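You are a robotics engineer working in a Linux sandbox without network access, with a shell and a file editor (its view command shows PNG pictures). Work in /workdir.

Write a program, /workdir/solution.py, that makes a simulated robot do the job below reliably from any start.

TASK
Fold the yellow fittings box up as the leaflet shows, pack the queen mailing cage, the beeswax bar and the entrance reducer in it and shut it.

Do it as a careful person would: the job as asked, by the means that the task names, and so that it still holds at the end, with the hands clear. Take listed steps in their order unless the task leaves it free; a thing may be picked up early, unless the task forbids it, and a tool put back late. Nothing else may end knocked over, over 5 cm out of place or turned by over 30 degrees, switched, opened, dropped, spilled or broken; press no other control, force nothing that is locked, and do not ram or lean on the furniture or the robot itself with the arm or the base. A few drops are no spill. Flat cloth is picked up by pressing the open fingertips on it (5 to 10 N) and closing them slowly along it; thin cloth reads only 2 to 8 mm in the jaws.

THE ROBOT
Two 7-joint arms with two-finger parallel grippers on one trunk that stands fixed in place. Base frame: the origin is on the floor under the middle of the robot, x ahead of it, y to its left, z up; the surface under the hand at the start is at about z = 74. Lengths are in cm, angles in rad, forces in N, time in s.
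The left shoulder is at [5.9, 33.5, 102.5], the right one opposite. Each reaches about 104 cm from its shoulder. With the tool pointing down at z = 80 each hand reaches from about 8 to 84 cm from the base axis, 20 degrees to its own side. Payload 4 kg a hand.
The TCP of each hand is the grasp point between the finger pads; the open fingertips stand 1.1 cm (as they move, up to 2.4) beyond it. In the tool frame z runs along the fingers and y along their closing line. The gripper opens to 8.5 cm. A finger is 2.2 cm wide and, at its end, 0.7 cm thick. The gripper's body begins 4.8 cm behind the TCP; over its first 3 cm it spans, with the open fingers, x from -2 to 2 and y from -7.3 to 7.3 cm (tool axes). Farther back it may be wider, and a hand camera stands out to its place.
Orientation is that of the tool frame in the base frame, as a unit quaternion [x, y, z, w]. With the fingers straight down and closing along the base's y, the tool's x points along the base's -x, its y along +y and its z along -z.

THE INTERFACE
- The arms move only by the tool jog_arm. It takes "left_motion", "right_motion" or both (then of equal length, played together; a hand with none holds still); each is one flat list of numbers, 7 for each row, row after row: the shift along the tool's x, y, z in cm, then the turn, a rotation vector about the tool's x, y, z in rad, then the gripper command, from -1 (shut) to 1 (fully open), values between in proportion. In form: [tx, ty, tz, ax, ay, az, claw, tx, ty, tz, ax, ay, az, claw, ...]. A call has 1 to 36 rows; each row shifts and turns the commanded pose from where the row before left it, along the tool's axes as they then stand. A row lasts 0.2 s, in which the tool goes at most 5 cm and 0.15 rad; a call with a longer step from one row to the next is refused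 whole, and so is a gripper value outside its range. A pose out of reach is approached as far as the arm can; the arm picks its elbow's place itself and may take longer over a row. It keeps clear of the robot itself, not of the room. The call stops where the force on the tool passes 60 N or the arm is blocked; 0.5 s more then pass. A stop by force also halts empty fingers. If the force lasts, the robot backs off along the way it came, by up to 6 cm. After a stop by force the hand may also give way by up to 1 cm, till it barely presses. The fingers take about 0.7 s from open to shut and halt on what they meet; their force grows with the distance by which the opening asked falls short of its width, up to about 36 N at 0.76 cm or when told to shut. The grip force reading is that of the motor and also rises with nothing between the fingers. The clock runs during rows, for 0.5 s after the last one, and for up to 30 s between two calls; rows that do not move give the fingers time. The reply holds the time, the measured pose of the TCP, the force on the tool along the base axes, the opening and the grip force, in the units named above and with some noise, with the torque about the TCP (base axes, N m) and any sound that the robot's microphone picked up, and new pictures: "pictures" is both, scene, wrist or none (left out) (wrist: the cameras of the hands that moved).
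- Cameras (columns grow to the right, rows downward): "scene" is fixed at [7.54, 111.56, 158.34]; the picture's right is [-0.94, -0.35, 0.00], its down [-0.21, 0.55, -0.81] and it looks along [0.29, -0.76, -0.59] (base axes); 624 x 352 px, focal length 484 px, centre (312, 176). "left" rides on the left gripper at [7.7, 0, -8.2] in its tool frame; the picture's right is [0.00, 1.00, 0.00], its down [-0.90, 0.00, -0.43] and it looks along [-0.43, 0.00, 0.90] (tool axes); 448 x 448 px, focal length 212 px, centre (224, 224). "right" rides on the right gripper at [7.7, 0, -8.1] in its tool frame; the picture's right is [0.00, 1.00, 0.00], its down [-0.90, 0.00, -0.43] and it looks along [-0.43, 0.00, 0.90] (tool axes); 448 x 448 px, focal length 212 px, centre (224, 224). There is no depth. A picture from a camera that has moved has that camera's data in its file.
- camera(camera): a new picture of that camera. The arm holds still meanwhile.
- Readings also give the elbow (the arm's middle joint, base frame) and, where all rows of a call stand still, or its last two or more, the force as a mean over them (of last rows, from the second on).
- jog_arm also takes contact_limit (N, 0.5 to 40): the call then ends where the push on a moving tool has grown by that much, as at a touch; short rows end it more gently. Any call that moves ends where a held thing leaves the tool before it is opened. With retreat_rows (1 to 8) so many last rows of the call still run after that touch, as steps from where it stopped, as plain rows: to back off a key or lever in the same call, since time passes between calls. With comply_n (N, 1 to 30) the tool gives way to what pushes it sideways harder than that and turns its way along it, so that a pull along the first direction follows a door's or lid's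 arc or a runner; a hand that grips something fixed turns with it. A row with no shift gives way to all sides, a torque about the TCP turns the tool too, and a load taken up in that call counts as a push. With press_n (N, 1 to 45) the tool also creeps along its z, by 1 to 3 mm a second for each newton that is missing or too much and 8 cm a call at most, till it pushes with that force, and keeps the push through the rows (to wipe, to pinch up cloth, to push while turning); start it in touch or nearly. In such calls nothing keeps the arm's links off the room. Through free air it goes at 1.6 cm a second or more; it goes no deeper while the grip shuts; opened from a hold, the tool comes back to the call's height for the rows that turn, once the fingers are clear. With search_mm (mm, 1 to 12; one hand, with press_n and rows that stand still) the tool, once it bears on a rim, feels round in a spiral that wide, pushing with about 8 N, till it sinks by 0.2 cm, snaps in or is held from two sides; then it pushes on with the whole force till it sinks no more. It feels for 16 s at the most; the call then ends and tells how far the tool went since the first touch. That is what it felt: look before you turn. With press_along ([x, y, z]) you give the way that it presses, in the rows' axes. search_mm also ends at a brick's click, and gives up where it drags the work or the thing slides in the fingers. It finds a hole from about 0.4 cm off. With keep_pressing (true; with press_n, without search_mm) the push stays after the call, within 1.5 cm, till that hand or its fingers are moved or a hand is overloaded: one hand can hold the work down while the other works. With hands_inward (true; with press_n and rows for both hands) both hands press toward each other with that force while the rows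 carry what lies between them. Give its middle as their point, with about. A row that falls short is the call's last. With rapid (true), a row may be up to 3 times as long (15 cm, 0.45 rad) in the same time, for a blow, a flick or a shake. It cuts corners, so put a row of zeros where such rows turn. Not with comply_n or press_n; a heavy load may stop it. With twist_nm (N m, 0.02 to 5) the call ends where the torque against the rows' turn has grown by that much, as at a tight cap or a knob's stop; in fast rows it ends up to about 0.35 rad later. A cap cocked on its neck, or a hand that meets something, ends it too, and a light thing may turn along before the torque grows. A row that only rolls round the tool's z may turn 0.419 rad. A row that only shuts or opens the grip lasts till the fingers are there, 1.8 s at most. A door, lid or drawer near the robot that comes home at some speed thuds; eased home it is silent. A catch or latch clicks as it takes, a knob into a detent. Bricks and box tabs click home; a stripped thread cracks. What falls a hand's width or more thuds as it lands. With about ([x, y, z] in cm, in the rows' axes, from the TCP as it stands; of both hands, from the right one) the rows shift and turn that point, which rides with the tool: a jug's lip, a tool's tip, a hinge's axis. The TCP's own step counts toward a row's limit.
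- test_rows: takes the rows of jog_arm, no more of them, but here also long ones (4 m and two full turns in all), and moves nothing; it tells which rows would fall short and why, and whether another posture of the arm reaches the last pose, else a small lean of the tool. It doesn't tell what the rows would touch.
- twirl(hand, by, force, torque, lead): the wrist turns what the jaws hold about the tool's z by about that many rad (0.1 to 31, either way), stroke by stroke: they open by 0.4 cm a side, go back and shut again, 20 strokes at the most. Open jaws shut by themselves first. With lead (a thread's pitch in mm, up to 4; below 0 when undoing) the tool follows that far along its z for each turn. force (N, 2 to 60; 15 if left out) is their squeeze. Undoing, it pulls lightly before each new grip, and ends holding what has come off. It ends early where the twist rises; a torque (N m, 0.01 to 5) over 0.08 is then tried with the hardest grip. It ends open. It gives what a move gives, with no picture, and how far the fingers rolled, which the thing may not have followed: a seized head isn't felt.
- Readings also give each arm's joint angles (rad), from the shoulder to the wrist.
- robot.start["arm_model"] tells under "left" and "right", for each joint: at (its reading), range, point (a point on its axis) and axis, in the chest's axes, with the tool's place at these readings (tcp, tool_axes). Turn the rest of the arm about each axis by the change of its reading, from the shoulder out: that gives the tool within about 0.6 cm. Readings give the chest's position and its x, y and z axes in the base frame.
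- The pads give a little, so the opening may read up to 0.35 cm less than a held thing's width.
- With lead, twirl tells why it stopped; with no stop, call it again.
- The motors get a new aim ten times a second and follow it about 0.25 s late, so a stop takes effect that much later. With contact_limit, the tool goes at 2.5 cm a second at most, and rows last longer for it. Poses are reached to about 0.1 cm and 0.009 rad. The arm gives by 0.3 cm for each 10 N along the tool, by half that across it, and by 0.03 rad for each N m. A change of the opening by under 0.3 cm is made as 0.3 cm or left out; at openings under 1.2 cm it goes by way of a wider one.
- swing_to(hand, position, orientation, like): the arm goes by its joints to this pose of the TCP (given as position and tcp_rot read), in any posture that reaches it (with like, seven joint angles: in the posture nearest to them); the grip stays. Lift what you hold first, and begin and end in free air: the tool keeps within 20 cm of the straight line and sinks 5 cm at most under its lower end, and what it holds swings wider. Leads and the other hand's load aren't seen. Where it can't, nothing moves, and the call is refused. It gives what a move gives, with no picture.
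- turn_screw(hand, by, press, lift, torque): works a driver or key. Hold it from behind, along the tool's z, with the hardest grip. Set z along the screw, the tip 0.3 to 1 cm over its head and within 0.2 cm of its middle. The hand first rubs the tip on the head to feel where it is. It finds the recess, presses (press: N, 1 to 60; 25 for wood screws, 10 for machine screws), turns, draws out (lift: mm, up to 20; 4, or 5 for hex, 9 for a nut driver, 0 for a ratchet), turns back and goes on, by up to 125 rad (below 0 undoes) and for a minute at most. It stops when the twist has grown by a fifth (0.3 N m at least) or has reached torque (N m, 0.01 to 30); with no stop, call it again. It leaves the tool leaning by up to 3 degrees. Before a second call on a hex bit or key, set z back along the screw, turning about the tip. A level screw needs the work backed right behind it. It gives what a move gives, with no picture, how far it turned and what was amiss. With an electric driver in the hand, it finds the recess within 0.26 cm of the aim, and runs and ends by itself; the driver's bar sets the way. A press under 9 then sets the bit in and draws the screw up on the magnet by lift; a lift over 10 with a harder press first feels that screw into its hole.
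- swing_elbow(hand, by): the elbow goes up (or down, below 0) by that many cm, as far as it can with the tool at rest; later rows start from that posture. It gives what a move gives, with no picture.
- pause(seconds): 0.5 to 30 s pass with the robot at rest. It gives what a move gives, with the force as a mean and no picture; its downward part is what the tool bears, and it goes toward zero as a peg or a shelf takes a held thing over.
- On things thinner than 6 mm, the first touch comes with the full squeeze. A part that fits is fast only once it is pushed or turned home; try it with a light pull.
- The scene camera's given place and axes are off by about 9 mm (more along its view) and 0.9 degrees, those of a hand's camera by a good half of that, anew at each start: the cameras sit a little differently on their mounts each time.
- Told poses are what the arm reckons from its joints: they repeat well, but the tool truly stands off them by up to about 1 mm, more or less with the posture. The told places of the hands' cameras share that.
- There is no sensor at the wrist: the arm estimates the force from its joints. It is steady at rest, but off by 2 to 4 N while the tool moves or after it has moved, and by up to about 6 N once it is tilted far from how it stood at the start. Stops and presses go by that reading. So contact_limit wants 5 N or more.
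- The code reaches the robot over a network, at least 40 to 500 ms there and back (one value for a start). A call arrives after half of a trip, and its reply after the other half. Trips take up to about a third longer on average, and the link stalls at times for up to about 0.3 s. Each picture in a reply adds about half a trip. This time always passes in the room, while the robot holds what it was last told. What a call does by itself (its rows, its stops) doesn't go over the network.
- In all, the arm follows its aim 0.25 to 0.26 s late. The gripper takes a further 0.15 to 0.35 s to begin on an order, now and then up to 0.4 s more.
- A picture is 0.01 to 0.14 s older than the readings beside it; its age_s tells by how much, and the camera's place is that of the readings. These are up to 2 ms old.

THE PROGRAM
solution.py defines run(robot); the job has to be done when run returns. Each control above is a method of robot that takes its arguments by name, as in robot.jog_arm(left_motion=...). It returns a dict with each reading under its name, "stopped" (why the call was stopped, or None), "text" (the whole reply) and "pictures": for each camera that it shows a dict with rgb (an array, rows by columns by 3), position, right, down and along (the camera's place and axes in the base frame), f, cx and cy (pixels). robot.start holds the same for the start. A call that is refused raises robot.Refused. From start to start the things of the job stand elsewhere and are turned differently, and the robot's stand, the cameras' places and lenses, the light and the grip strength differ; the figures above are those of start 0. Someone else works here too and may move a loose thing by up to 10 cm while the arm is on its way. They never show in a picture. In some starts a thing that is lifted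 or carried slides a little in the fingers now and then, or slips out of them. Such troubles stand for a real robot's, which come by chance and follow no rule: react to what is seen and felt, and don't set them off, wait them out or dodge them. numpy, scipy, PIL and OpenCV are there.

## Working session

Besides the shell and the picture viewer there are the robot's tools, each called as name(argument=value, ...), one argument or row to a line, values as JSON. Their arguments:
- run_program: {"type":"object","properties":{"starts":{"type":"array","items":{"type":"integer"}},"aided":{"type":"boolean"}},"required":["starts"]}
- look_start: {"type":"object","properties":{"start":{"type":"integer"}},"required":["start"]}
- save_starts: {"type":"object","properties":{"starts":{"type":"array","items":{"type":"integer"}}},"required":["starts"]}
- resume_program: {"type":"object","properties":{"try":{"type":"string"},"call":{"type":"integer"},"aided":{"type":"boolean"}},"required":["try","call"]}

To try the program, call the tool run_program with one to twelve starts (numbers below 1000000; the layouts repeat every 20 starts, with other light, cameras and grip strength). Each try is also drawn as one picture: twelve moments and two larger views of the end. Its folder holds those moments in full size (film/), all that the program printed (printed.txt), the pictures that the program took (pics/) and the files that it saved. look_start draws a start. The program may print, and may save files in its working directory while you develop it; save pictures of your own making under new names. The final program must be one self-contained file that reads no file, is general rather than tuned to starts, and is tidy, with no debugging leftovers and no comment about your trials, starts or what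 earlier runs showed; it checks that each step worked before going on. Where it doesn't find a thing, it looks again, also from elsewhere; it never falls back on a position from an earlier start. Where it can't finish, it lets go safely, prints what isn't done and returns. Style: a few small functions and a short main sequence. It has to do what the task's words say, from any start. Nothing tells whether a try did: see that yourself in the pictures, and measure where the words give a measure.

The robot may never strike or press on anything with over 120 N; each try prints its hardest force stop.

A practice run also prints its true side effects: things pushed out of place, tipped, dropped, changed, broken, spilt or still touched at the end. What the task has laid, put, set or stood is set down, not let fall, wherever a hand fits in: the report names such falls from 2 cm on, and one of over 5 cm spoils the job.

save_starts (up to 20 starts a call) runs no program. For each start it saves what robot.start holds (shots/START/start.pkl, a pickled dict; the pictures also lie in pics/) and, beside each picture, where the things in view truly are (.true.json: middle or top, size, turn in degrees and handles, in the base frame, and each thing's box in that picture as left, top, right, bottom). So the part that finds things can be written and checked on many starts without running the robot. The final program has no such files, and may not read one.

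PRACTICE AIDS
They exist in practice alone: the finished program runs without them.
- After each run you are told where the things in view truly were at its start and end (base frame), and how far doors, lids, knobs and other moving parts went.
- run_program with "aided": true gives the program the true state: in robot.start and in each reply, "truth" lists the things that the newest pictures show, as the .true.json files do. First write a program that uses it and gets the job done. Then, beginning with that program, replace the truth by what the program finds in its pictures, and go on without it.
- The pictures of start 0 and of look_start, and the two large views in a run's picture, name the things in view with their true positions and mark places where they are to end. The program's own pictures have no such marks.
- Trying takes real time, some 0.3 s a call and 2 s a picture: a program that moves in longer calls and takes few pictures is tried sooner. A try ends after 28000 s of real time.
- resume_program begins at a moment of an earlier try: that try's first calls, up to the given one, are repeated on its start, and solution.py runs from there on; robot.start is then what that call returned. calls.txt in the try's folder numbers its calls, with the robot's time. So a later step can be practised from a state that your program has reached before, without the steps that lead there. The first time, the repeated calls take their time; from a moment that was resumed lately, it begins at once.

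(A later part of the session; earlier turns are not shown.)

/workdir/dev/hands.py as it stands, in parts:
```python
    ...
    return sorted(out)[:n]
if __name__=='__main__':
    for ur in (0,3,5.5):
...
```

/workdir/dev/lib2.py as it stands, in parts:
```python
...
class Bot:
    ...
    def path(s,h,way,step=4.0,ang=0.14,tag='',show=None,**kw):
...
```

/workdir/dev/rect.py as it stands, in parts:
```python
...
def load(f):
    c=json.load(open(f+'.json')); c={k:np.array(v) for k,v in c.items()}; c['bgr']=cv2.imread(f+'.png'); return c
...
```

run_program(
  starts=[16,2,10,7],
  aided=true,
)

```text
start 16: the program ran to its end; ended at 686 s after 412 calls; force stops 0; side effects: none; picture: runs/048_start16/film.png
truly, at the start (base frame, cm): yellow fittings box middle [35.7, 20.1, 74.1], turned 7.0 degrees; queen mailing cage middle [56.1, -3.7, 75.0], turned -153.0 degrees; yellow fittings box inside top [35.7, 20.3, 74.3], turned 7.0 degrees; beeswax bar middle [36.9, -4.1, 74.9], turned 31.0 degrees; entrance reducer middle [44.8, -19.3, 74.9], turned -11.0 degrees; fittings box leaflet middle [67.1, 27.4, 87.3], turned -88.0 degrees; yellow fittings box right back ear middle [45.5, 31.4, 74.1], turned to 0.0 degrees (shut 90.0, open 0.0); yellow fittings box right side middle [46.7, 21.5, 74.1], turned to 0.0 degrees (shut 90.0, open 0.0); yellow fittings box right lid wing middle [43.2, 41.1, 74.1], turned to 0.0 degrees (shut 90.0, open 0.0); yellow fittings box inner wall middle [37.6, 4.7, 74.1], turned to 0.0 degrees (shut 90.0, open 0.0); yellow fittings box back wall middle [34.5, 30.1, 74.1], turned to -0.0 degrees (shut 90.0, open 0.0); yellow fittings box right front ear middle [48.0, 11.3, 74.1], turned to -0.0 degrees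 (shut 90.0, open 0.0); yellow fittings box wall top middle [37.3, 7.4, 74.1], turned to -0.0 degrees (shut 90.0, open 0.0); yellow fittings box lid middle [33.3, 39.6, 74.1], turned to 0.0 degrees (shut 90.0, open 0.0); yellow fittings box front wall middle [37.0, 10.1, 74.1], turned to -0.0 degrees (shut 90.0, open 0.0); yellow fittings box lid flap middle [32.2, 48.6, 74.1], turned to 0.0 degrees (shut 90.0, open 0.0)
truly, at the end (base frame, cm): yellow fittings box inside top [38.5, 21.0, 74.3], turned 3.0 degrees; yellow fittings box wall top middle [38.9, 13.5, 79.0], turned to 86.4 degrees (shut 90.0, open 0.0); yellow fittings box lid middle [38.5, 21.5, 78.6], turned to 95.1 degrees (shut 90.0, open 0.0); yellow fittings box inner wall middle [38.9, 13.9, 76.6], turned to 92.8 degrees (shut 90.0, open 0.0); yellow fittings box lid flap middle [38.9, 14.3, 76.3], turned to 84.5 degrees (shut 90.0, open 0.0); yellow fittings box front wall middle [38.9, 13.1, 76.6], turned to 89.4 degrees (shut 90.0, open 0.0); yellow fittings box right lid wing middle [46.7, 21.8, 76.8], turned to 88.5 degrees (shut 90.0, open 0.0); yellow fittings box right side middle [47.1, 21.3, 76.6], turned to 89.7 degrees (shut 90.0, open 0.0); yellow fittings box left lid wing middle [30.2, 20.8, 76.8], turned to 88.6 degrees (shut 90.0, open 0.0); yellow fittings box back wall middle [38.1, 28.6, 76.6], turned to 87.5 degrees (shut 90.0, open 0.0); yellow fittings box left side middle [29.8, 20.3, 76.6], turned to 89.7 degrees (shut 90.0, open 0.0); fittings box leaflet middle [67.1, 27.4, 87.3], turned -88.0 degrees
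truly, parts that move: yellow fittings box right back ear turns from 90 (shut) to 0 (open) degrees: 0 at the start, -74.8 to 90.1 on the way, 89.6 at the end; yellow fittings box right side turns from 90 (shut) to 0 (open) degrees: 0 at the start, 0 to 160.1 on the way, 89.7 at the end; yellow fittings box right lid wing turns from 90 (shut) to 0 (open) degrees: 0 at the start, 0 to 108.9 on the way, 88.5 at the end; yellow fittings box inner wall turns from 90 (shut) to 0 (open) degrees: 0 at the start, -1.6 to 116.9 on the way, 92.8 at the end; yellow fittings box back wall turns from 90 (shut) to 0 (open) degrees: -0 at the start, -1.5 to 90.5 on the way, 87.5 at the end; yellow fittings box right front ear turns from 90 (shut) to 0 (open) degrees: -0 at the start, -74.8 to 106.6 on the way, 89.6 at the end; yellow fittings box wall top turns from 90 (shut) to 0 (open) degrees: -0 at the start, -0 to 91.6 on the way, 86.4 at the end; yellow fittings box lid turns from 90 (shut) to 0 (open) degrees: 0 at the start, -0.7 to 95.1 on the way, 95.1 at the end

start 2: the program ran to its end; ended at 311 s after 171 calls; force stops 0; side effects: kit box is still touched; picture: runs/048_start2/film.png
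truly, at the start (base frame, cm): yellow fittings box middle [47.1, 25.6, 74.1], turned -9.0 degrees; queen mailing cage middle [42.2, -8.5, 75.0], turned 167.0 degrees; yellow fittings box inside top [47.1, 25.7, 74.3], turned -9.0 degrees; beeswax bar middle [42.8, 0.0, 74.9], turned 92.0 degrees; entrance reducer middle [63.9, -2.1, 74.9], turned -123.0 degrees; yellow fittings box back wall middle [48.7, 35.5, 74.1], turned to -0.0 degrees (shut 90.0, open 0.0); yellow fittings box right back ear middle [59.6, 33.7, 74.1], turned to 0.0 degrees (shut 90.0, open 0.0); yellow fittings box lid middle [50.3, 44.9, 74.1], turned to 0.0 degrees (shut 90.0, open 0.0); yellow fittings box right lid wing middle [60.2, 43.6, 74.1], turned to 0.0 degrees (shut 90.0, open 0.0); yellow fittings box right side middle [58.0, 23.8, 74.1], turned to 0.0 degrees (shut 90.0, open 0.0); yellow fittings box left back ear middle [37.8, 37.2, 74.1], turned to 0.0 degrees (shut 90.0, open 0.0); yellow fittings box left lid wing middle [40.4, 46.8, 74.1], turned to 0.0 degrees (shut 90.0, open 0.0); yellow fittings box left side middle [36.2, 27.3, 74.1], turned to 0.0 degrees (shut 90.0, open 0.0); yellow fittings box lid flap middle [51.7, 53.9, 74.1], turned to 0.0 degrees (shut 90.0, open 0.0); yellow fittings box front wall middle [45.5, 15.6, 74.1], turned to -0.0 degrees (shut 90.0, open 0.0); fittings box leaflet middle [80.0, 40.5, 87.3], turned -74.0 degrees
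truly, at the end (base frame, cm): yellow fittings box middle [44.9, 20.7, 74.1], turned -3.0 degrees; queen mailing cage middle [42.2, -8.5, 75.0], turned 167.0 degrees; yellow fittings box inside top [44.9, 20.9, 74.3], turned -3.0 degrees; beeswax bar middle [59.1, -15.9, 74.9], turned -180.0 degrees; entrance reducer middle [63.9, -2.1, 74.9], turned -123.0 degrees; yellow fittings box back wall middle [45.3, 30.8, 74.1], turned to 0.2 degrees (shut 90.0, open 0.0); yellow fittings box left side middle [36.2, 21.1, 76.6], turned to 89.9 degrees (shut 90.0, open 0.0); yellow fittings box right side middle [53.7, 20.3, 76.6], turned to 86.8 degrees (shut 90.0, open 0.0); yellow fittings box right back ear middle [55.6, 29.8, 76.4], turned to -34.8 degrees (shut 90.0, open 0.0); yellow fittings box left back ear middle [35.0, 30.6, 76.5], turned to -37.5 degrees (shut 90.0, open 0.0); yellow fittings box left front ear middle [34.0, 11.6, 76.6], turned to -37.4 degrees (shut 90.0, open 0.0); yellow fittings box lid middle [45.7, 40.3, 74.2], turned to -0.1 degrees (shut 90.0, open 0.0); yellow fittings box front wall middle [44.4, 10.7, 74.2], turned to 0.1 degrees (shut 90.0, open 0.0); yellow fittings box right lid wing middle [55.8, 40.2, 74.2], turned to 0.2 degrees (shut 90.0, open 0.0); yellow fittings box left lid wing middle [35.7, 41.1, 74.2], turned to 0.2 degrees (shut 90.0, open 0.0); yellow fittings box right front ear middle [54.9, 10.6, 76.5], turned to -34.8 degrees (shut 90.0, open 0.0)
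truly, parts that move: yellow fittings box back wall turns from 90 (shut) to 0 (open) degrees: -0 at the start, -0 to 0.2 on the way, 0.2 at the end; yellow fittings box right back ear turns from 90 (shut) to 0 (open) degrees: 0 at the start, -73.1 to 0.1 on the way, -34.8 at the end; yellow fittings box lid turns from 90 (shut) to 0 (open) degrees: 0 at the start, -0.1 to 0 on the way, -0.1 at the end; yellow fittings box right lid wing turns from 90 (shut) to 0 (open) degrees: 0 at the start, 0 to 0.2 on the way, 0.2 at the end; yellow fittings box right side turns from 90 (shut) to 0 (open) degrees: 0 at the start, 0 to 159.6 on the way, 86.8 at the end; yellow fittings box left back ear turns from 90 (shut) to 0 (open) degrees: 0 at the start, -73.1 to 0.1 on the way, -37.5 at the end; yellow fittings box left lid wing turns from 90 (shut) to 0 (open) degrees: 0 at the start, 0 to 0.3 on the way, 0.2 at the end; yellow fittings box left side turns from 90 (shut) to 0 (open) degrees: 0 at the start, 0 to 159.5 on the way, 89.9 at the end

start 10: the program ran to its end; ended at 761 s after 442 calls; force stops 0; side effects: none; picture: runs/048_start10/film.png
truly, at the start (base frame, cm): yellow fittings box middle [53.2, 2.5, 74.1], turned -2.0 degrees; queen mailing cage middle [50.1, -25.2, 75.0], turned -111.0 degrees; yellow fittings box inside top [53.2, 2.6, 74.3], turned -2.0 degrees; beeswax bar middle [34.5, -13.0, 74.9], turned -53.0 degrees; entrance reducer middle [60.3, -26.2, 74.9], turned -124.0 degrees; yellow fittings box left back ear middle [42.6, 12.9, 74.1], turned to 0.0 degrees (shut 90.0, open 0.0); yellow fittings box inner wall middle [52.7, -13.0, 74.1], turned to 0.0 degrees (shut 90.0, open 0.0); yellow fittings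 box left side middle [42.2, 2.9, 74.1], turned to 0.0 degrees (shut 90.0, open 0.0); yellow fittings box back wall middle [53.6, 12.5, 74.1], turned to -0.0 degrees (shut 90.0, open 0.0); yellow fittings box left lid wing middle [43.9, 22.8, 74.1], turned to 0.0 degrees (shut 90.0, open 0.0); yellow fittings box wall top middle [52.8, -10.3, 74.1], turned to -0.0 degrees (shut 90.0, open 0.0); yellow fittings box lid middle [53.9, 22.1, 74.1], turned to 0.0 degrees (shut 90.0, open 0.0); yellow fittings box right front ear middle [63.9, -8.2, 74.1], turned to -0.0 degrees (shut 90.0, open 0.0); yellow fittings box front wall middle [52.9, -7.6, 74.1], turned to -0.0 degrees (shut 90.0, open 0.0); yellow fittings box left front ear middle [41.8, -7.4, 74.1], turned to -0.0 degrees (shut 90.0, open 0.0); yellow fittings box right back ear middle [64.6, 12.1, 74.1], turned to 0.0 degrees (shut 90.0, open 0.0)
truly, at the end (base frame, cm): yellow fittings box inside top [45.8, 20.0, 74.3], turned 2.0 degrees; yellow fittings box wall top middle [46.1, 12.5, 79.0], turned to 84.9 degrees (shut 90.0, open 0.0); yellow fittings box lid middle [45.8, 20.5, 78.6], turned to 95.1 degrees (shut 90.0, open 0.0); yellow fittings box inner wall middle [46.1, 12.9, 76.6], turned to 94.2 degrees (shut 90.0, open 0.0); yellow fittings box lid flap middle [46.1, 13.3, 76.3], turned to 84.6 degrees (shut 90.0, open 0.0); yellow fittings box front wall middle [46.1, 12.2, 76.6], turned to 89.4 degrees (shut 90.0, open 0.0); yellow fittings box right lid wing middle [54.1, 20.6, 76.8], turned to 88.6 degrees (shut 90.0, open 0.0); yellow fittings box right side middle [54.5, 20.1, 76.6], turned to 89.7 degrees (shut 90.0, open 0.0); yellow fittings box right back ear middle [51.5, 27.4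, 76.6], turned to 89.6 degrees (shut 90.0, open 0.0); yellow fittings box left lid wing middle [37.6, 20.0, 76.8], turned to 88.6 degrees (shut 90.0, open 0.0); yellow fittings box back wall middle [45.6, 27.6, 76.6], turned to 87.5 degrees (shut 90.0, open 0.0); yellow fittings box left side middle [37.2, 19.5, 76.6], turned to 89.7 degrees (shut 90.0, open 0.0); fittings box leaflet middle [77.1, 6.5, 87.3], turned -88.0 degrees
truly, parts that move: yellow fittings box left back ear turns from 90 (shut) to 0 (open) degrees: 0 at the start, -72.8 to 84.3 on the way, 84.1 at the end; yellow fittings box inner wall turns from 90 (shut) to 0 (open) degrees: 0 at the start, 0 to 119.6 on the way, 94.2 at the end; yellow fittings box left side turns from 90 (shut) to 0 (open) degrees: 0 at the start, 0 to 159.5 on the way, 89.7 at the end; yellow fittings box back wall turns from 90 (shut) to 0 (open) degrees: -0 at the start, -1.9 to 90.5 on the way, 87.5 at the end; yellow fittings box left lid wing turns from 90 (shut) to 0 (open) degrees: 0 at the start, 0 to 108.9 on the way, 88.6 at the end; yellow fittings box wall top turns from 90 (shut) to 0 (open) degrees: -0 at the start, -0 to 91 on the way, 84.9 at the end; yellow fittings box lid turns from 90 (shut) to 0 (open) degrees: 0 at the start, -0.4 to 95.1 on the way, 95.1 at the end; yellow fittings box right front ear turns from 90 (shut) to 0 (open) degrees: -0 at the start, -72.2 to 106.2 on the way, 89.6 at the end

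start 7: the program ran to its end; ended at 753 s after 459 calls; force stops 0; side effects: none; picture: runs/048_start7/film.png
truly, at the start (base frame, cm): yellow fittings box middle [53.1, 13.3, 74.2], turned -5.0 degrees; queen mailing cage middle [64.1, -7.8, 75.0], turned 73.0 degrees; yellow fittings box inside top [53.1, 13.5, 74.3], turned -5.0 degrees; beeswax bar middle [47.5, -11.0, 74.9], turned 61.0 degrees; entrance reducer middle [56.1, -5.9, 75.2], turned 105.0 degrees; yellow fittings box left back ear middle [42.9, 24.2, 74.1], turned to 0.0 degrees (shut 90.0, open 0.0); yellow fittings box back wall middle [53.9, 23.3, 74.1], turned to 0.0 degrees (shut 90.0, open 0.0); yellow fittings box inner wall middle [51.7, -2.2, 74.1], turned to -0.0 degrees (shut 90.0, open 0.0); yellow fittings box left lid wing middle [44.8, 34.0, 74.2], turned to 0.0 degrees (shut 90.0, open 0.0); yellow fittings box lid middle [54.8, 32.9, 74.2], turned to 0.0 degrees (shut 90.0, open 0.0); yellow fittings box wall top middle [51.9, 0.5, 74.2], turned to -0.0 degrees (shut 90.0, open 0.0); yellow fittings box left side middle [42.0, 14.3, 74.2], turned to 0.0 degrees (shut 90.0, open 0.0); yellow fittings box front wall middle [52.2, 3.3, 74.2], turned to -0.0 degrees (shut 90.0, open 0.0); yellow fittings box right back ear middle [64.9, 22.3, 74.2], turned to 0.0 degrees (shut 90.0, open 0.0); yellow fittings box right front ear middle [63.2, 2.1, 74.2], turned to -0.0 degrees (shut 90.0, open 0.0); yellow fittings box right lid wing middle [64.8, 32.3, 74.2], turned to 0.0 degrees (shut 90.0, open 0.0)
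truly, at the end (base frame, cm): yellow fittings box inside top [46.2, 20.6, 74.3], turned 3.0 degrees; yellow fittings box wall top middle [46.6, 13.1, 79.0], turned to 85.7 degrees (shut 90.0, open 0.0); yellow fittings box lid middle [46.2, 21.1, 78.7], turned to 94.7 degrees (shut 90.0, open 0.0); yellow fittings box inner wall middle [46.6, 13.5, 76.6], turned to 93.4 degrees (shut 90.0, open 0.0); yellow fittings box lid flap middle [46.6, 13.9, 76.4], turned to 84.9 degrees (shut 90.0, open 0.0); yellow fittings box front wall middle [46.6, 12.8, 76.6], turned to 89.4 degrees (shut 90.0, open 0.0); yellow fittings box right lid wing middle [54.5, 21.3, 76.8], turned to 88.5 degrees (shut 90.0, open 0.0); yellow fittings box right side middle [54.9, 20.9, 76.6], turned to 89.6 degrees (shut 90.0, open 0.0); yellow fittings box left lid wing middle [38.0, 20.5, 76.8], turned to 88.5 degrees (shut 90.0, open 0.0); yellow fittings box back wall middle [45.9, 28.2, 76.6], turned to 87.5 degrees (shut 90.0, open 0.0); yellow fittings box left side middle [37.6, 20.0, 76.6], turned to 89.6 degrees (shut 90.0, open 0.0); fittings box leaflet middle [77.3, 25.0, 87.3], turned -87.0 degrees
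truly, parts that move: yellow fittings box left back ear turns from 90 (shut) to 0 (open) degrees: 0 at the start, -71.9 to 84.7 on the way, 84.4 at the end; yellow fittings box back wall turns from 90 (shut) to 0 (open) degrees: 0 at the start, -1.4 to 90.5 on the way, 87.5 at the end; yellow fittings box inner wall turns from 90 (shut) to 0 (open) degrees: -0 at the start, -0.7 to 120.3 on the way, 93.4 at the end; yellow fittings box left lid wing turns from 90 (shut) to 0 (open) degrees: 0 at the start, 0 to 110.4 on the way, 88.5 at the end; yellow fittings box lid turns from 90 (shut) to 0 (open) degrees: 0 at the start, -0.5 to 94.7 on the way, 94.7 at the end; yellow fittings box wall top turns from 90 (shut) to 0 (open) degrees: -0 at the start, -0 to 91.7 on the way, 85.7 at the end; yellow fittings box left side turns from 90 (shut) to 0 (open) degrees: 0 at the start, 0 to 159.2 on the way, 89.6 at the end; yellow fittings box front wall turns from 90 (shut) to 0 (open) degrees: -0 at the start, -0.1 to 92.6 on the way, 89.4 at the end
```

```bash
cd /workdir; tail -12 runs/048_start2/log.txt | cut -c1-220; tail -8 runs/048_start2/moves.txt | cut -c1-200; grep -v "held thing left" runs/048_start10/log.txt | cut -c1-120 | head -80
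```

```text
   111 STOP stopped in row 3 (left hand): the held thing left the tool; the commanded pose is now the measured one
  114 look17 [44.86 20.58 -2.64] moved [ 0.02  0.02 -0.19] NS=90 NBE=-38 NFE=-38 
== 114 far side 0 t 221.2 elbow -8.99
  132 look20 [44.84 20.72 -2.64] moved [-0.02  0.14  0.  ] NBE=-38 NFE=-38 FS=30 
   142 STOP stopped in row 5 (right hand): the held thing left the tool; the commanded pose is now the measured one
  145 look22 [44.86 20.72 -2.64] moved [0.02 0.   0.  ] FS=87 FBE=-35 FFE=-35 NBE=-38 NFE=-37 
== 145 front ears 0 t 270.4 elbow 7.2
   158 TEXT ["right hand out of reach, approached as far as the arm can: row 4 (row 4: the arm would meet the robot's body; short by 0.4 cm and 0.017 rad)"]
  161 look25 [44.86 20.72 -2.64] moved [0. 0. 0.] FBE=-35 NBE=-38 NFE=-37 FFE=-35 
   166 TEXT ["right hand out of reach, approached as far as the arm can: row 4 (row 4: the arm would meet the robot's body; short by 0.3 cm and 0.017 rad)"]
  169 look27 [44.86 20.72 -2.64] moved [0. 0. 0.] FBE=-35 NBE=-38 NFE=-37 FFE=-35 
FAILED front ears front ears
154 press l tip [0.01 4.92 0.69] F [-6.  2. 32.] w 3.15  [31.9, 50.0, 131.0] [-0.56, 0.834, -0.567, 1.991, -0.049, 0.489, 1.799]
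155 travel r tip [-12.79  -8.03  10.9 ] F [-1. -3. -1.] w 0.00  [0.09, 6.4, 116.1] [1.749, 1.227, 1.567, 1.347, -1.056, 1.627, 2.714]
158 fold_ear r tip [-12.8   -8.29   1.22] F [-0. -1. -1.] w 0.00  [-0.81, 7.8, 110.4] [1.763, 1.365, 1.484, 1.442, -1.176, 1.482, 2.742]
159 fold_ear r tip [-12.9   -5.34  10.41] F [-1. -1.  0.] w 0.00  [1.0, 6.8, 115.19] [1.726, 1.248, 1.548, 1.244, -1.073, 1.644, 2.634]
162 rise r tip [-12.92  -5.28  11.02] F [-2. -1. -0.] w 0.00  [1.02, 6.71, 115.59] [1.724, 1.237, 1.55, 1.236, -1.066, 1.651, 2.628]
163 travel r tip [-12.82  -8.01  11.01] F [-1. -0. -2.] w 0.00  [0.3, 6.29, 116.28] [1.744, 1.22, 1.562, 1.346, -1.056, 1.63, 2.724]
166 fold_ear r tip [-12.81  -8.31   1.24] F [ 0. -1.  0.] w 0.00  [-0.81, 7.69, 110.7] [1.763, 1.36, 1.478, 1.452, -1.18, 1.473, 2.759]
167 fold_ear r tip [-12.85  -5.44  10.56] F [-0. -1. -2.] w 0.00  [0.91, 6.69, 115.5] [1.728, 1.241, 1.548, 1.258, -1.077, 1.637, 2.651]
== 0 survey 0 t 0.0 elbow 99
work [44 20  0] foot [66.72 27.15 87.3 ] [ 68.19 -14.82  87.3 ]
== 17 clear queen mailing cage 0 t 37.0 elbow -36.31
== 19 clear beeswax bar 0 t 39.2 elbow -28.72
  aside beeswax bar (8.6, 37, -20)
== 35 clear beeswax bar 1 t 65.1 elbow -36.6
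== 38 clear entrance reducer 0 t 69.7 elbow -36.81
== 40 slide 0 t 70.9 elbow -29.82
== 53 slide 1 t 96.6 elbow -29.81
  57 look9 [47.28 17.1   0.7 ] moved [ 3.28 -2.9   0.7 ]  
== 68 slide 2 t 121.4 elbow -10.5
  72 look11 [45.64 19.37  1.12] moved [ 1.64 -0.63  1.12]  
== 83 slide 3 t 145.4 elbow -9.11
  87 look13 [45.09 19.73  0.79] moved [ 1.09 -0.27  0.79]  
== 98 slide 4 t 168.7 elbow -8.89
  102 look15 [44.88 19.86  0.51] moved [ 0.88 -0.14  0.51]  
== 102 near side 0 t 170.7 elbow -8.79
  120 look18 [45.44 19.82  0.54] moved [ 0.56  0.   -0.16] NS=25 
  133 look20 [45.38 19.8   0.7 ] moved [-0.06 -0.02  0.16] NS=85 NBE=-34 NFE=-34 
== 133 far side 0 t 216.3 elbow -9.98
  151 look23 [45.44 19.96  0.35] moved [0.   0.12 0.  ] NBE=-34 NFE=-34 FS=32 
  164 look25 [45.44 19.96  0.35] moved [0. 0. 0.] FS=84 FBE=-34 FFE=-34 NBE=-34 NFE=-34 
== 164 front ears 0 t 256.8 elbow -1.3
  180 look28 [45.46 19.96  0.35] moved [0. 0. 0.] NFE=83 NS=81 FBE=-34 NBE=-34 
  187 look30 [45.46 19.96  0.35] moved [0. 0. 0.] FFE=82 FS=81 NS=81 FBE=-34 NBE=-34 NFE=83 
== 187 roll 0 t 299.8 elbow -14.39
  201 look33 [45.56 20.08  0.54] moved [0. 0. 0.] NS=81 FS=81 FBE=-34 NBE=-34 IW=1 NFE=82 FFE=81 WT=13 FW=10 
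== 207 seat 0 t 339.4 elbow -13.79
   213 TEXT ['heard: click, click']
== 217 back ears 0 t 363.3 elbow 2.39
  223 look34 [45.46 19.98  1.24] moved [-0.1 -0.1  0.7]  
  232 look36 [45.46 19.96  1.05] moved [0. 0. 0.] NBE=84 
  239 look38 [45.46 19.96  1.05] moved [0. 0. 0.] FBE=84 
== 239 raise 0 t 404.9 elbow 0.6
  246 look39 [45.53 19.89  0.62] moved [ 0.07 -0.07 -0.43] FLA=1 LID=14 MISSING ['back wall']
== 246 lay 0 t 422.0 elbow 0.8
== 250 crease 0 t 435.6 elbow 0.98
  270 look43 [45.47 20.06  0.63] moved [-0.01  0.02 -0.26] LID=5 BW=6 NBE=84 FBE=84 FLA=33 
  277 look45 [45.47 20.06  0.63] moved [0. 0. 0.] LID=5 BW=6 NBE=84 FLA=51 FBE=84 
  288 look47 [45.37 20.26  1.31] moved [-0.1   0.2   0.68] LID=5 BW=6 NBE=84 FLA=51 FBE=83 FW=28 
  296 look49 [45.36 20.29  1.06] moved [-0.01  0.02 -0.26] LID=5 BW=6 NBE=84 FW=90 FLA=51 FBE=83 
  318 look53 [45.96 20.59  1.06] moved [0.55 0.25 0.11] LID=5 BW=7 FBE=83 FLA=51 NBE=84 NW=28 
  326 look55 [45.96 20.64  1.05] moved [-0.    0.05 -0.  ] LID=5 BW=7 FBE=83 NW=90 FLA=51 NBE=84 
== 329 stand 0 t 552.1 elbow -0.5
  341 look57 [45.97 20.36  0.99] moved [ 0.  -0.1 -0. ] FLA=51 LID=13 MISSING ['back wall']
== 343 pack queen mailing cage 0 t 582.4 elbow -0.4
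== 360 pack beeswax bar 0 t 612.8 elbow -19.0
== 372 pack beeswax bar 1 t 633.0 elbow -28.6
== 388 pack entrance reducer 0 t 659.4 elbow -21.6
== 400 pack entrance reducer 1 t 679.4 elbow -22.2
== 416 shut 0 t 710.3 elbow -33.09
  435 look73 [45.83 19.82  1.93] moved [-0.    0.03 -0.06] LID=95 IW=94 
  439 look74 [45.83 19.82  1.93] moved [0. 0. 0.] LID=95 IW=94 
  441 look75 [45.83 19.82  1.93] moved [0. 0. 0.] LID=95 IW=94 
DONE
```

View /workdir/runs/048_start10/film.png

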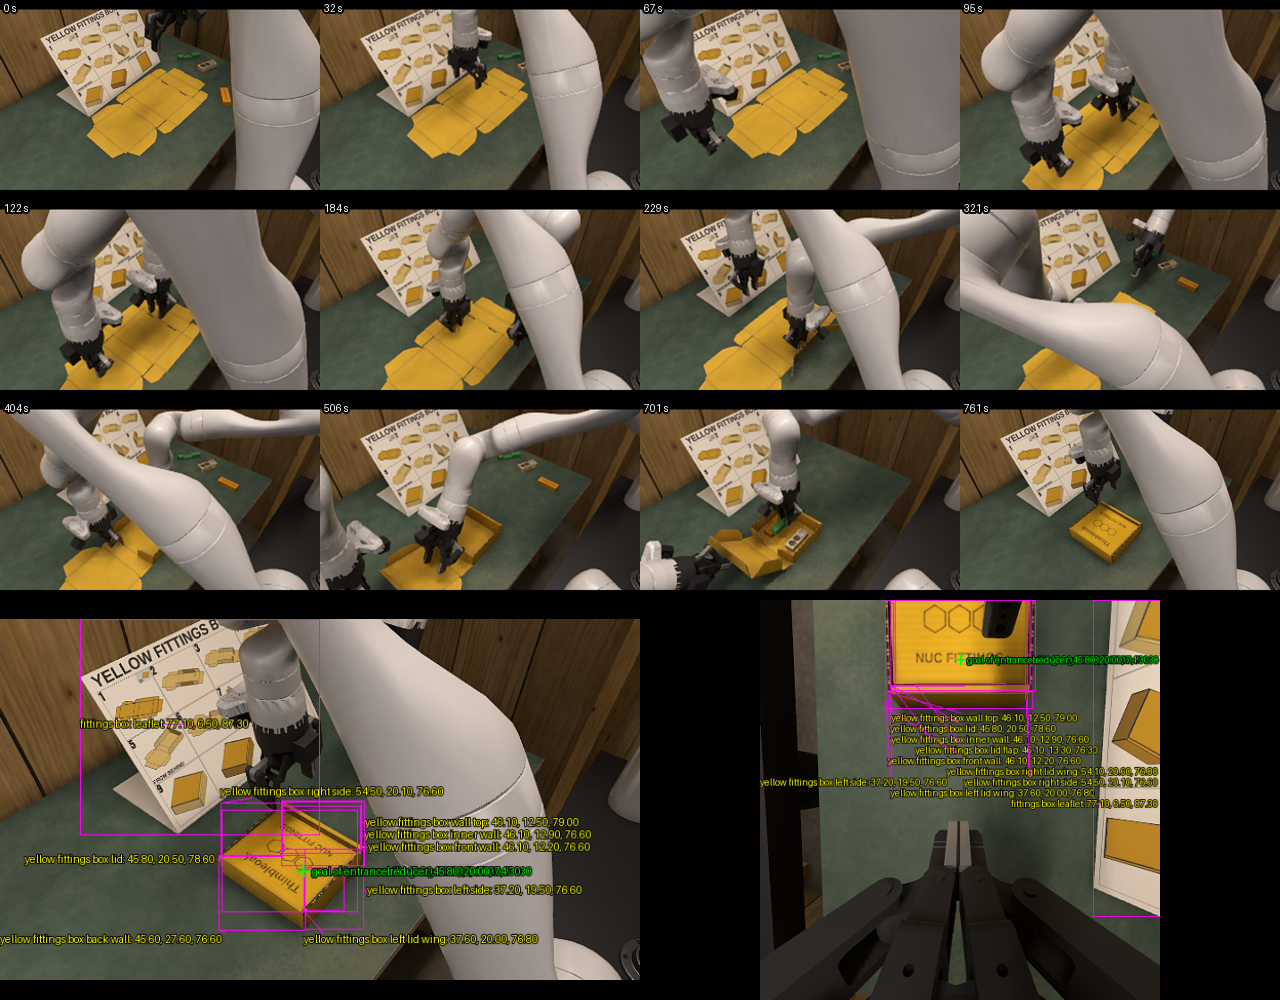

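```bash
cd /workdir; awk '$3=="r"' runs/048_start2/moves.txt | sed -E 's/F \[[^]]*\]//; s/ +/ /g' | awk 'NR%3==0' | cut -c1-150; python3 - <<'E'
import pickle
s=pickle.load(open('shots/2/start.pkl','rb'))
print(s['arm_model']['right']['range'], s['right_joint angles'], s['left_joint angles'])
E
```

```text
6 rise r tip [-0.07 -0.07 18.03] w 8.50 [30.1, -3.8, 120.89] [0.897, 1.124, -0.377, 0.379, 0.346, 1.581, 0.543]
17 travel r tip [ 9.2 -38.66 19.81] w 8.15 [28.51, -33.5, 138.0] [0.009, 0.574, -0.639, 1.517, 0.356, 1.173, 0.862]
24 travel r tip [ -0.12 -25.93 6.97] w 5.88 [32.6, -22.41, 133.41] [0.401, 0.754, -0.539, 1.628, 0.475, 0.89, 0.48]
28 grip r tip [ -0.14 -25.86 0.05] w 3.36 [35.31, -20.41, 130.01] [0.426, 0.866, -0.499, 1.667, 0.564, 0.754, 0.408]
31 set_down r tip [ 18.41 -39.18 2.99] w 3.36 [41.79, -38.37, 124.0] [-0.127, 1.047, -0.885, 1.391, 0.845, 1.107, 2.251]
34 rise r tip [ 18.31 -39.15 11.01] w 4.23 [39.39, -38.69, 127.49] [-0.147, 0.946, -0.956, 1.323, 0.768, 1.258, 2.306]
38 travel r tip [ 9.26 -38.63 20.01] w 8.47 [28.7, -33.91, 137.9] [-0.01, 0.578, -0.674, 1.52, 0.382, 1.173, 0.84]
47 touch r tip [-1.93 -2. 0.33] w 3.01 touch [32.9, -3.78, 116.41] [0.841, 1.241, -0.466, 0.688, 0.461, 1.281, 0.264]
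56 travel r tip [-1.94 -2.04 10.93] w 3.01 [31.51, -8.7, 125.49] [0.78, 1.0, -0.497, 0.895, 0.429, 1.33, 0.323]
66 rise r tip [-1.68 -1.31 10.95] w 3.01 [31.19, -10.1, 127.1] [0.756, 0.951, -0.497, 1.004, 0.426, 1.255, 0.38]
74 touch r tip [-2.01 -2.02 0.32] w 3.01 touch [33.0, -7.39, 122.19] [0.775, 1.089, -0.442, 1.058, 0.449, 1.079, 0.316]
83 travel r tip [-18.72 -0.04 13.97] w 3.01 [28.2, -8.99, 128.89] [0.846, 0.902, -0.838, 1.19, 0.649, 1.312, 1.459]
94 touch r tip [-15.59 -0.07 0.06] w 3.01 touch [31.61, -6.2, 122.4] [0.827, 1.087, -0.735, 1.274, 0.754, 1.059, 1.442]
97 pry_up r tip [-16.05 0.06 5.25] w 3.01 [30.5, -7.29, 125.1] [0.829, 1.014, -0.763, 1.244, 0.702, 1.148, 1.468]
104 get_under r tip [-16.06 0.02 0.75] w 3.01 [31.62, -6.31, 122.69] [0.826, 1.08, -0.744, 1.265, 0.75, 1.075, 1.447]
107 fold_side r tip [-6.11 0.1 1.96] w 3.11 [13.09, 5.51, 117.92] [1.41, 1.183, 1.005, 1.084, -0.946, 1.314, 2.574]
110 fold_side r tip [-12.76 -0.02 11.03] w 3.01 [4.19, 7.5, 113.71] [1.646, 1.286, 1.632, 1.168, -1.328, 1.738, 2.653]
120 touch r tip [-5.49 -0.04 0.33] w 3.01 touch [10.5, 8.59, 107.5] [1.491, 1.436, 1.529, 1.091, -1.429, 1.597, 2.7]
143 rise r tip [-5.4 -0.15 10.98] w 2.90 [11.39, 7.21, 113.79] [1.466, 1.283, 1.578, 0.993, -1.326, 1.731, 2.648]
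155 travel r tip [-12.79 -8.03 10.9 ] w 0.00 [0.09, 6.4, 116.1] [1.749, 1.227, 1.567, 1.347, -1.056, 1.627, 2.714]
162 rise r tip [-12.92 -5.28 11.02] w 0.00 [1.02, 6.71, 115.59] [1.724, 1.237, 1.55, 1.236, -1.066, 1.651, 2.628]
167 fold_ear r tip [-12.85 -5.44 10.56] w 0.00 [0.91, 6.69, 115.5] [1.728, 1.241, 1.548, 1.258, -1.077, 1.637, 2.651]
[[-3.05433, 3.05433], [-2.19911, 2.19911], [-3.05433, 3.05433], [0.03491, 2.53073], [-3.05433, 3.05433], [-2.04204, 2.04204], [-3.05433, 3.05433]] [-0.136, 0.581, -0.759, 1.477, 0.412, 1.25, 2.466] [0.475, 0.475, 0.813, 1.564, -0.356, 1.257, -2.747]
```

```bash
cd /workdir; cat > dev/ds.py <<'E'
import pickle,glob,cv2,numpy as np,sys
def load(run,k):
    d=pickle.load(open(glob.glob('/workdir/runs/%s*/d%03d.pkl'%(run,k))[0],'rb'))
    for p in d['pics']: p['rgb']=cv2.imdecode(p['rgb'],1)
    return d
def count(run): return len(glob.glob('/workdir/runs/%s*/d[0-9]*.pkl'%run))
def sheet(ims,name,cols=4,size=336):
    ims=[cv2.resize(i,(size,size*i.shape[0]//i.shape[1]),interpolation=cv2.INTER_AREA) for i in ims]; ims=[np.pad(i,((0,size-i.shape[0]),(0,0),(0,0))) for i in ims]
    ims+=[ims[0]*0]*(-len(ims)%cols)
    cv2.imwrite(name,np.vstack([np.hstack(ims[i:i+cols]) for i in range(0,len(ims),cols)])[:,:,::-1])
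if __name__=='__main__':
    ims=[]
    for k in sys.argv[2:]:
        d=load(sys.argv[1],int(k))
        for p in d['pics']:
            i=p['rgb'].copy(); cv2.putText(i,'%s %s'%(k,d['stage']),(5,440),0,.6,(255,255,255),2); ims.append(i)
    sheet(ims,'/tmp/m.png',6,260)
E
python3 - <<'E'
import sys; sys.path.insert(0,'/workdir/dev')
from ds import *
r='048_start10'
print([(k,(d:=load(r,k))['kind'][0],d['stage'][:6],d.get('panels')) for k in range(1,count(r)+1) if load(r,k)['kind']!='x'][14:])
E
python3 dev/ds.py 048_start10 1 16 18 20 23 25 28 30 33 34 36 38
```

```text
[(15, 'l', 'slide', ()), (16, 'l', 'near s', ()), (17, 'l', 'near s', ()), (18, 'l', 'near s', ('near side',)), (19, 'l', 'near s', ()), (20, 'l', 'near s', ('near side',)), (21, 'l', 'far si', ()), (22, 'l', 'far si', ()), (23, 'l', 'far si', ('far side',)), (24, 'l', 'far si', ()), (25, 'l', 'far si', ('far side',)), (26, 'l', 'front ', ()), (27, 'l', 'front ', ()), (28, 'l', 'front ', ('near front ear',)), (29, 'l', 'front ', ()), (30, 'l', 'front ', ('far front ear',)), (31, 'l', 'roll', ()), (32, 'l', 'roll', ()), (33, 'l', 'roll', ('front wall', 'wall top')), (34, 'l', 'back e', ()), (35, 'l', 'back e', ()), (36, 'l', 'back e', ('near back ear',)), (37, 'l', 'back e', ()), (38, 'l', 'back e', ('far back ear',)), (39, 'l', 'raise', ('back wall',)), (40, 'l', 'crease', ()), (41, 'l', 'crease', ()), (42, 'l', 'crease', ()), (43, 'l', 'crease', ('flap',)), (44, 'l', 'crease', ()), (45, 'l', 'crease', ('flap',)), (46, 'l', 'crease', ()), (47, 'l', 'crease', ('far wing',)), (48, 'l', 'crease', ()), (49, 'l', 'crease', ('far wing',)), (50, 'l', 'crease', ()), (51, 'l', 'crease', ()), (52, 'l', 'crease', ()), (53, 'l', 'crease', ('near wing',)), (54, 'l', 'crease', ()), (55, 'l', 'crease', ('near wing',)),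 (56, 'l', 'stand', ()), (57, 'l', 'stand', ('back wall',)), (58, 'f', 'pack q', None), (59, 'f', 'pack q', None), (60, 'l', 'pack q', ()), (61, 'f', 'pack b', None), (62, 'f', 'pack b', None), (63, 'f', 'pack b', None), (64, 'f', 'pack b', None), (65, 'l', 'pack b', ()), (66, 'f', 'pack e', None), (67, 'f', 'pack e', None), (68, 'f', 'pack e', None), (69, 'f', 'pack e', None), (70, 'l', 'pack e', ()), (71, 'l', 'shut', ()), (72, 'l', 'shut', ()), (73, 'l', 'shut', ('lid',)), (74, 'l', 'shut', ('lid',)), (75, 'l', 'shut', ('lid',))]
```

View /tmp/m.png

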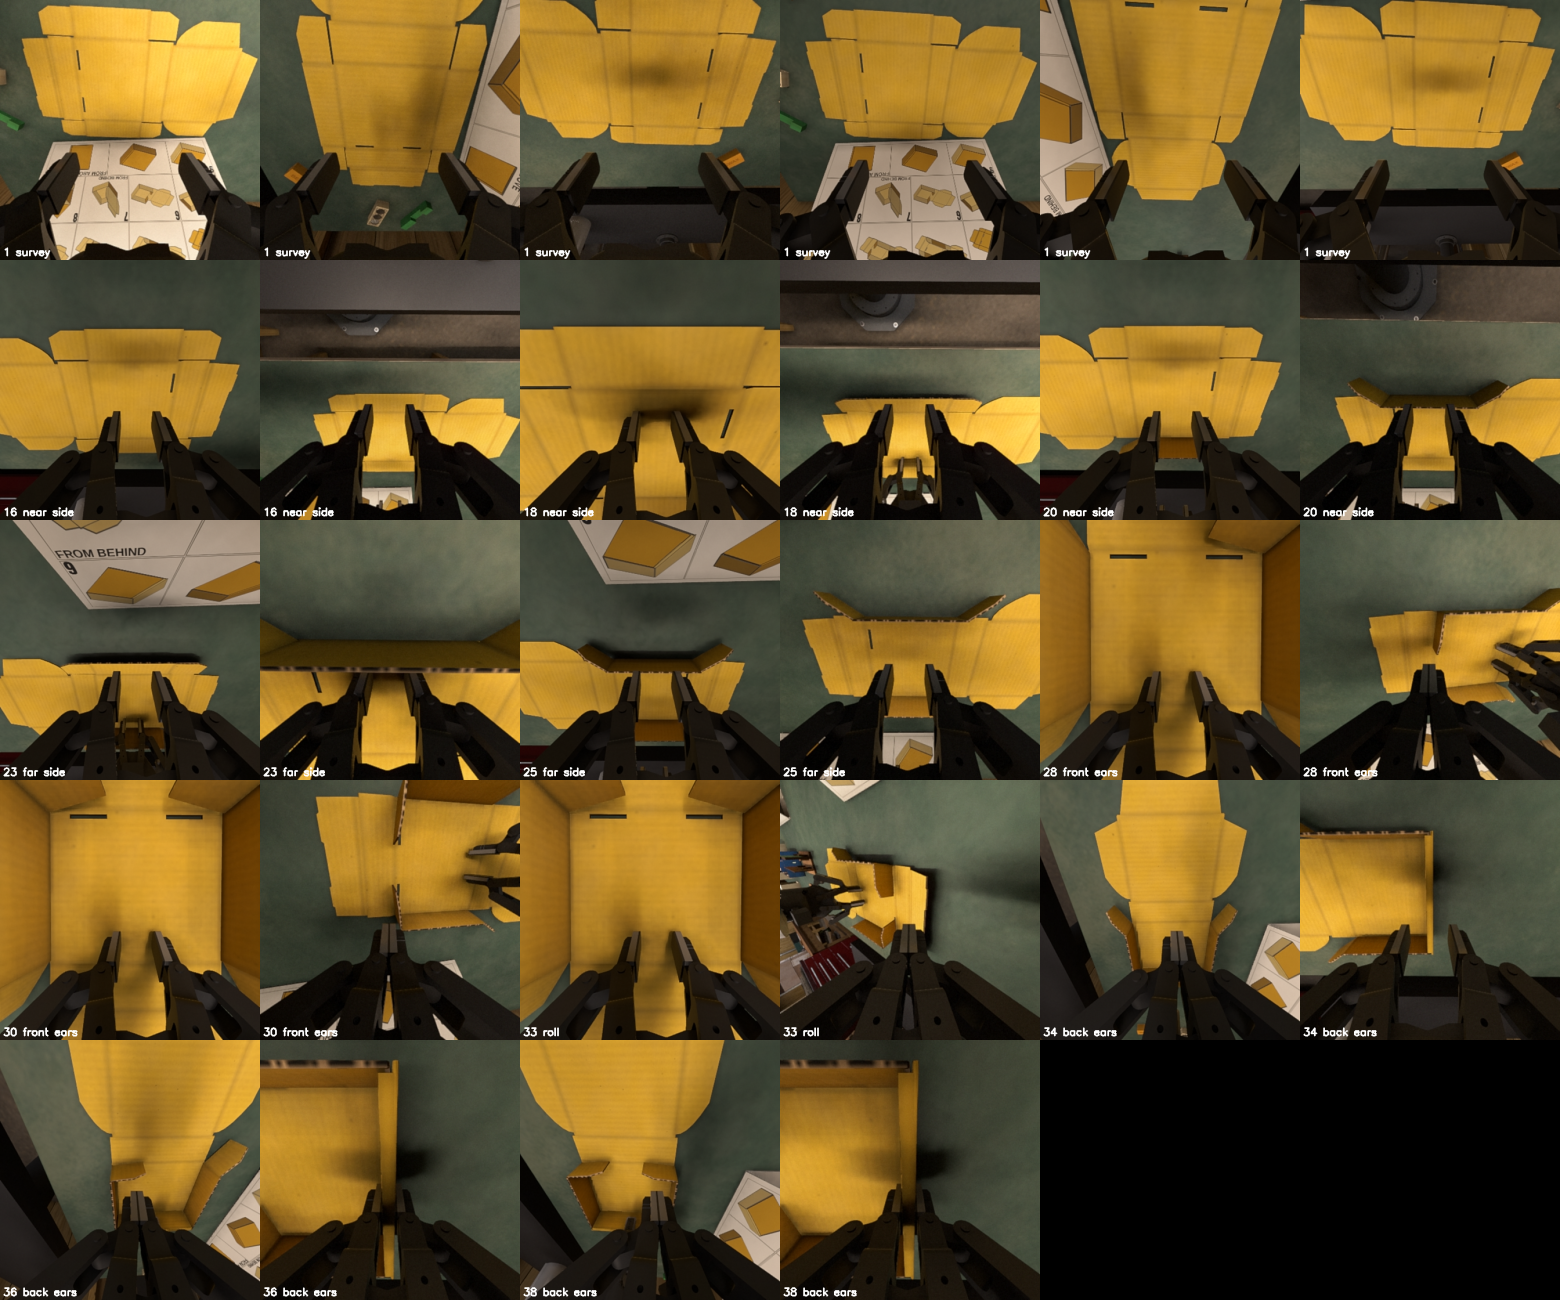

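```bash
cd /workdir; python3 dev/ds.py 048_start10 39 41 43 45 47 49 55 56 57 58 59 62 64 69 70 71 72 73 75
```

```text
(no output)
```

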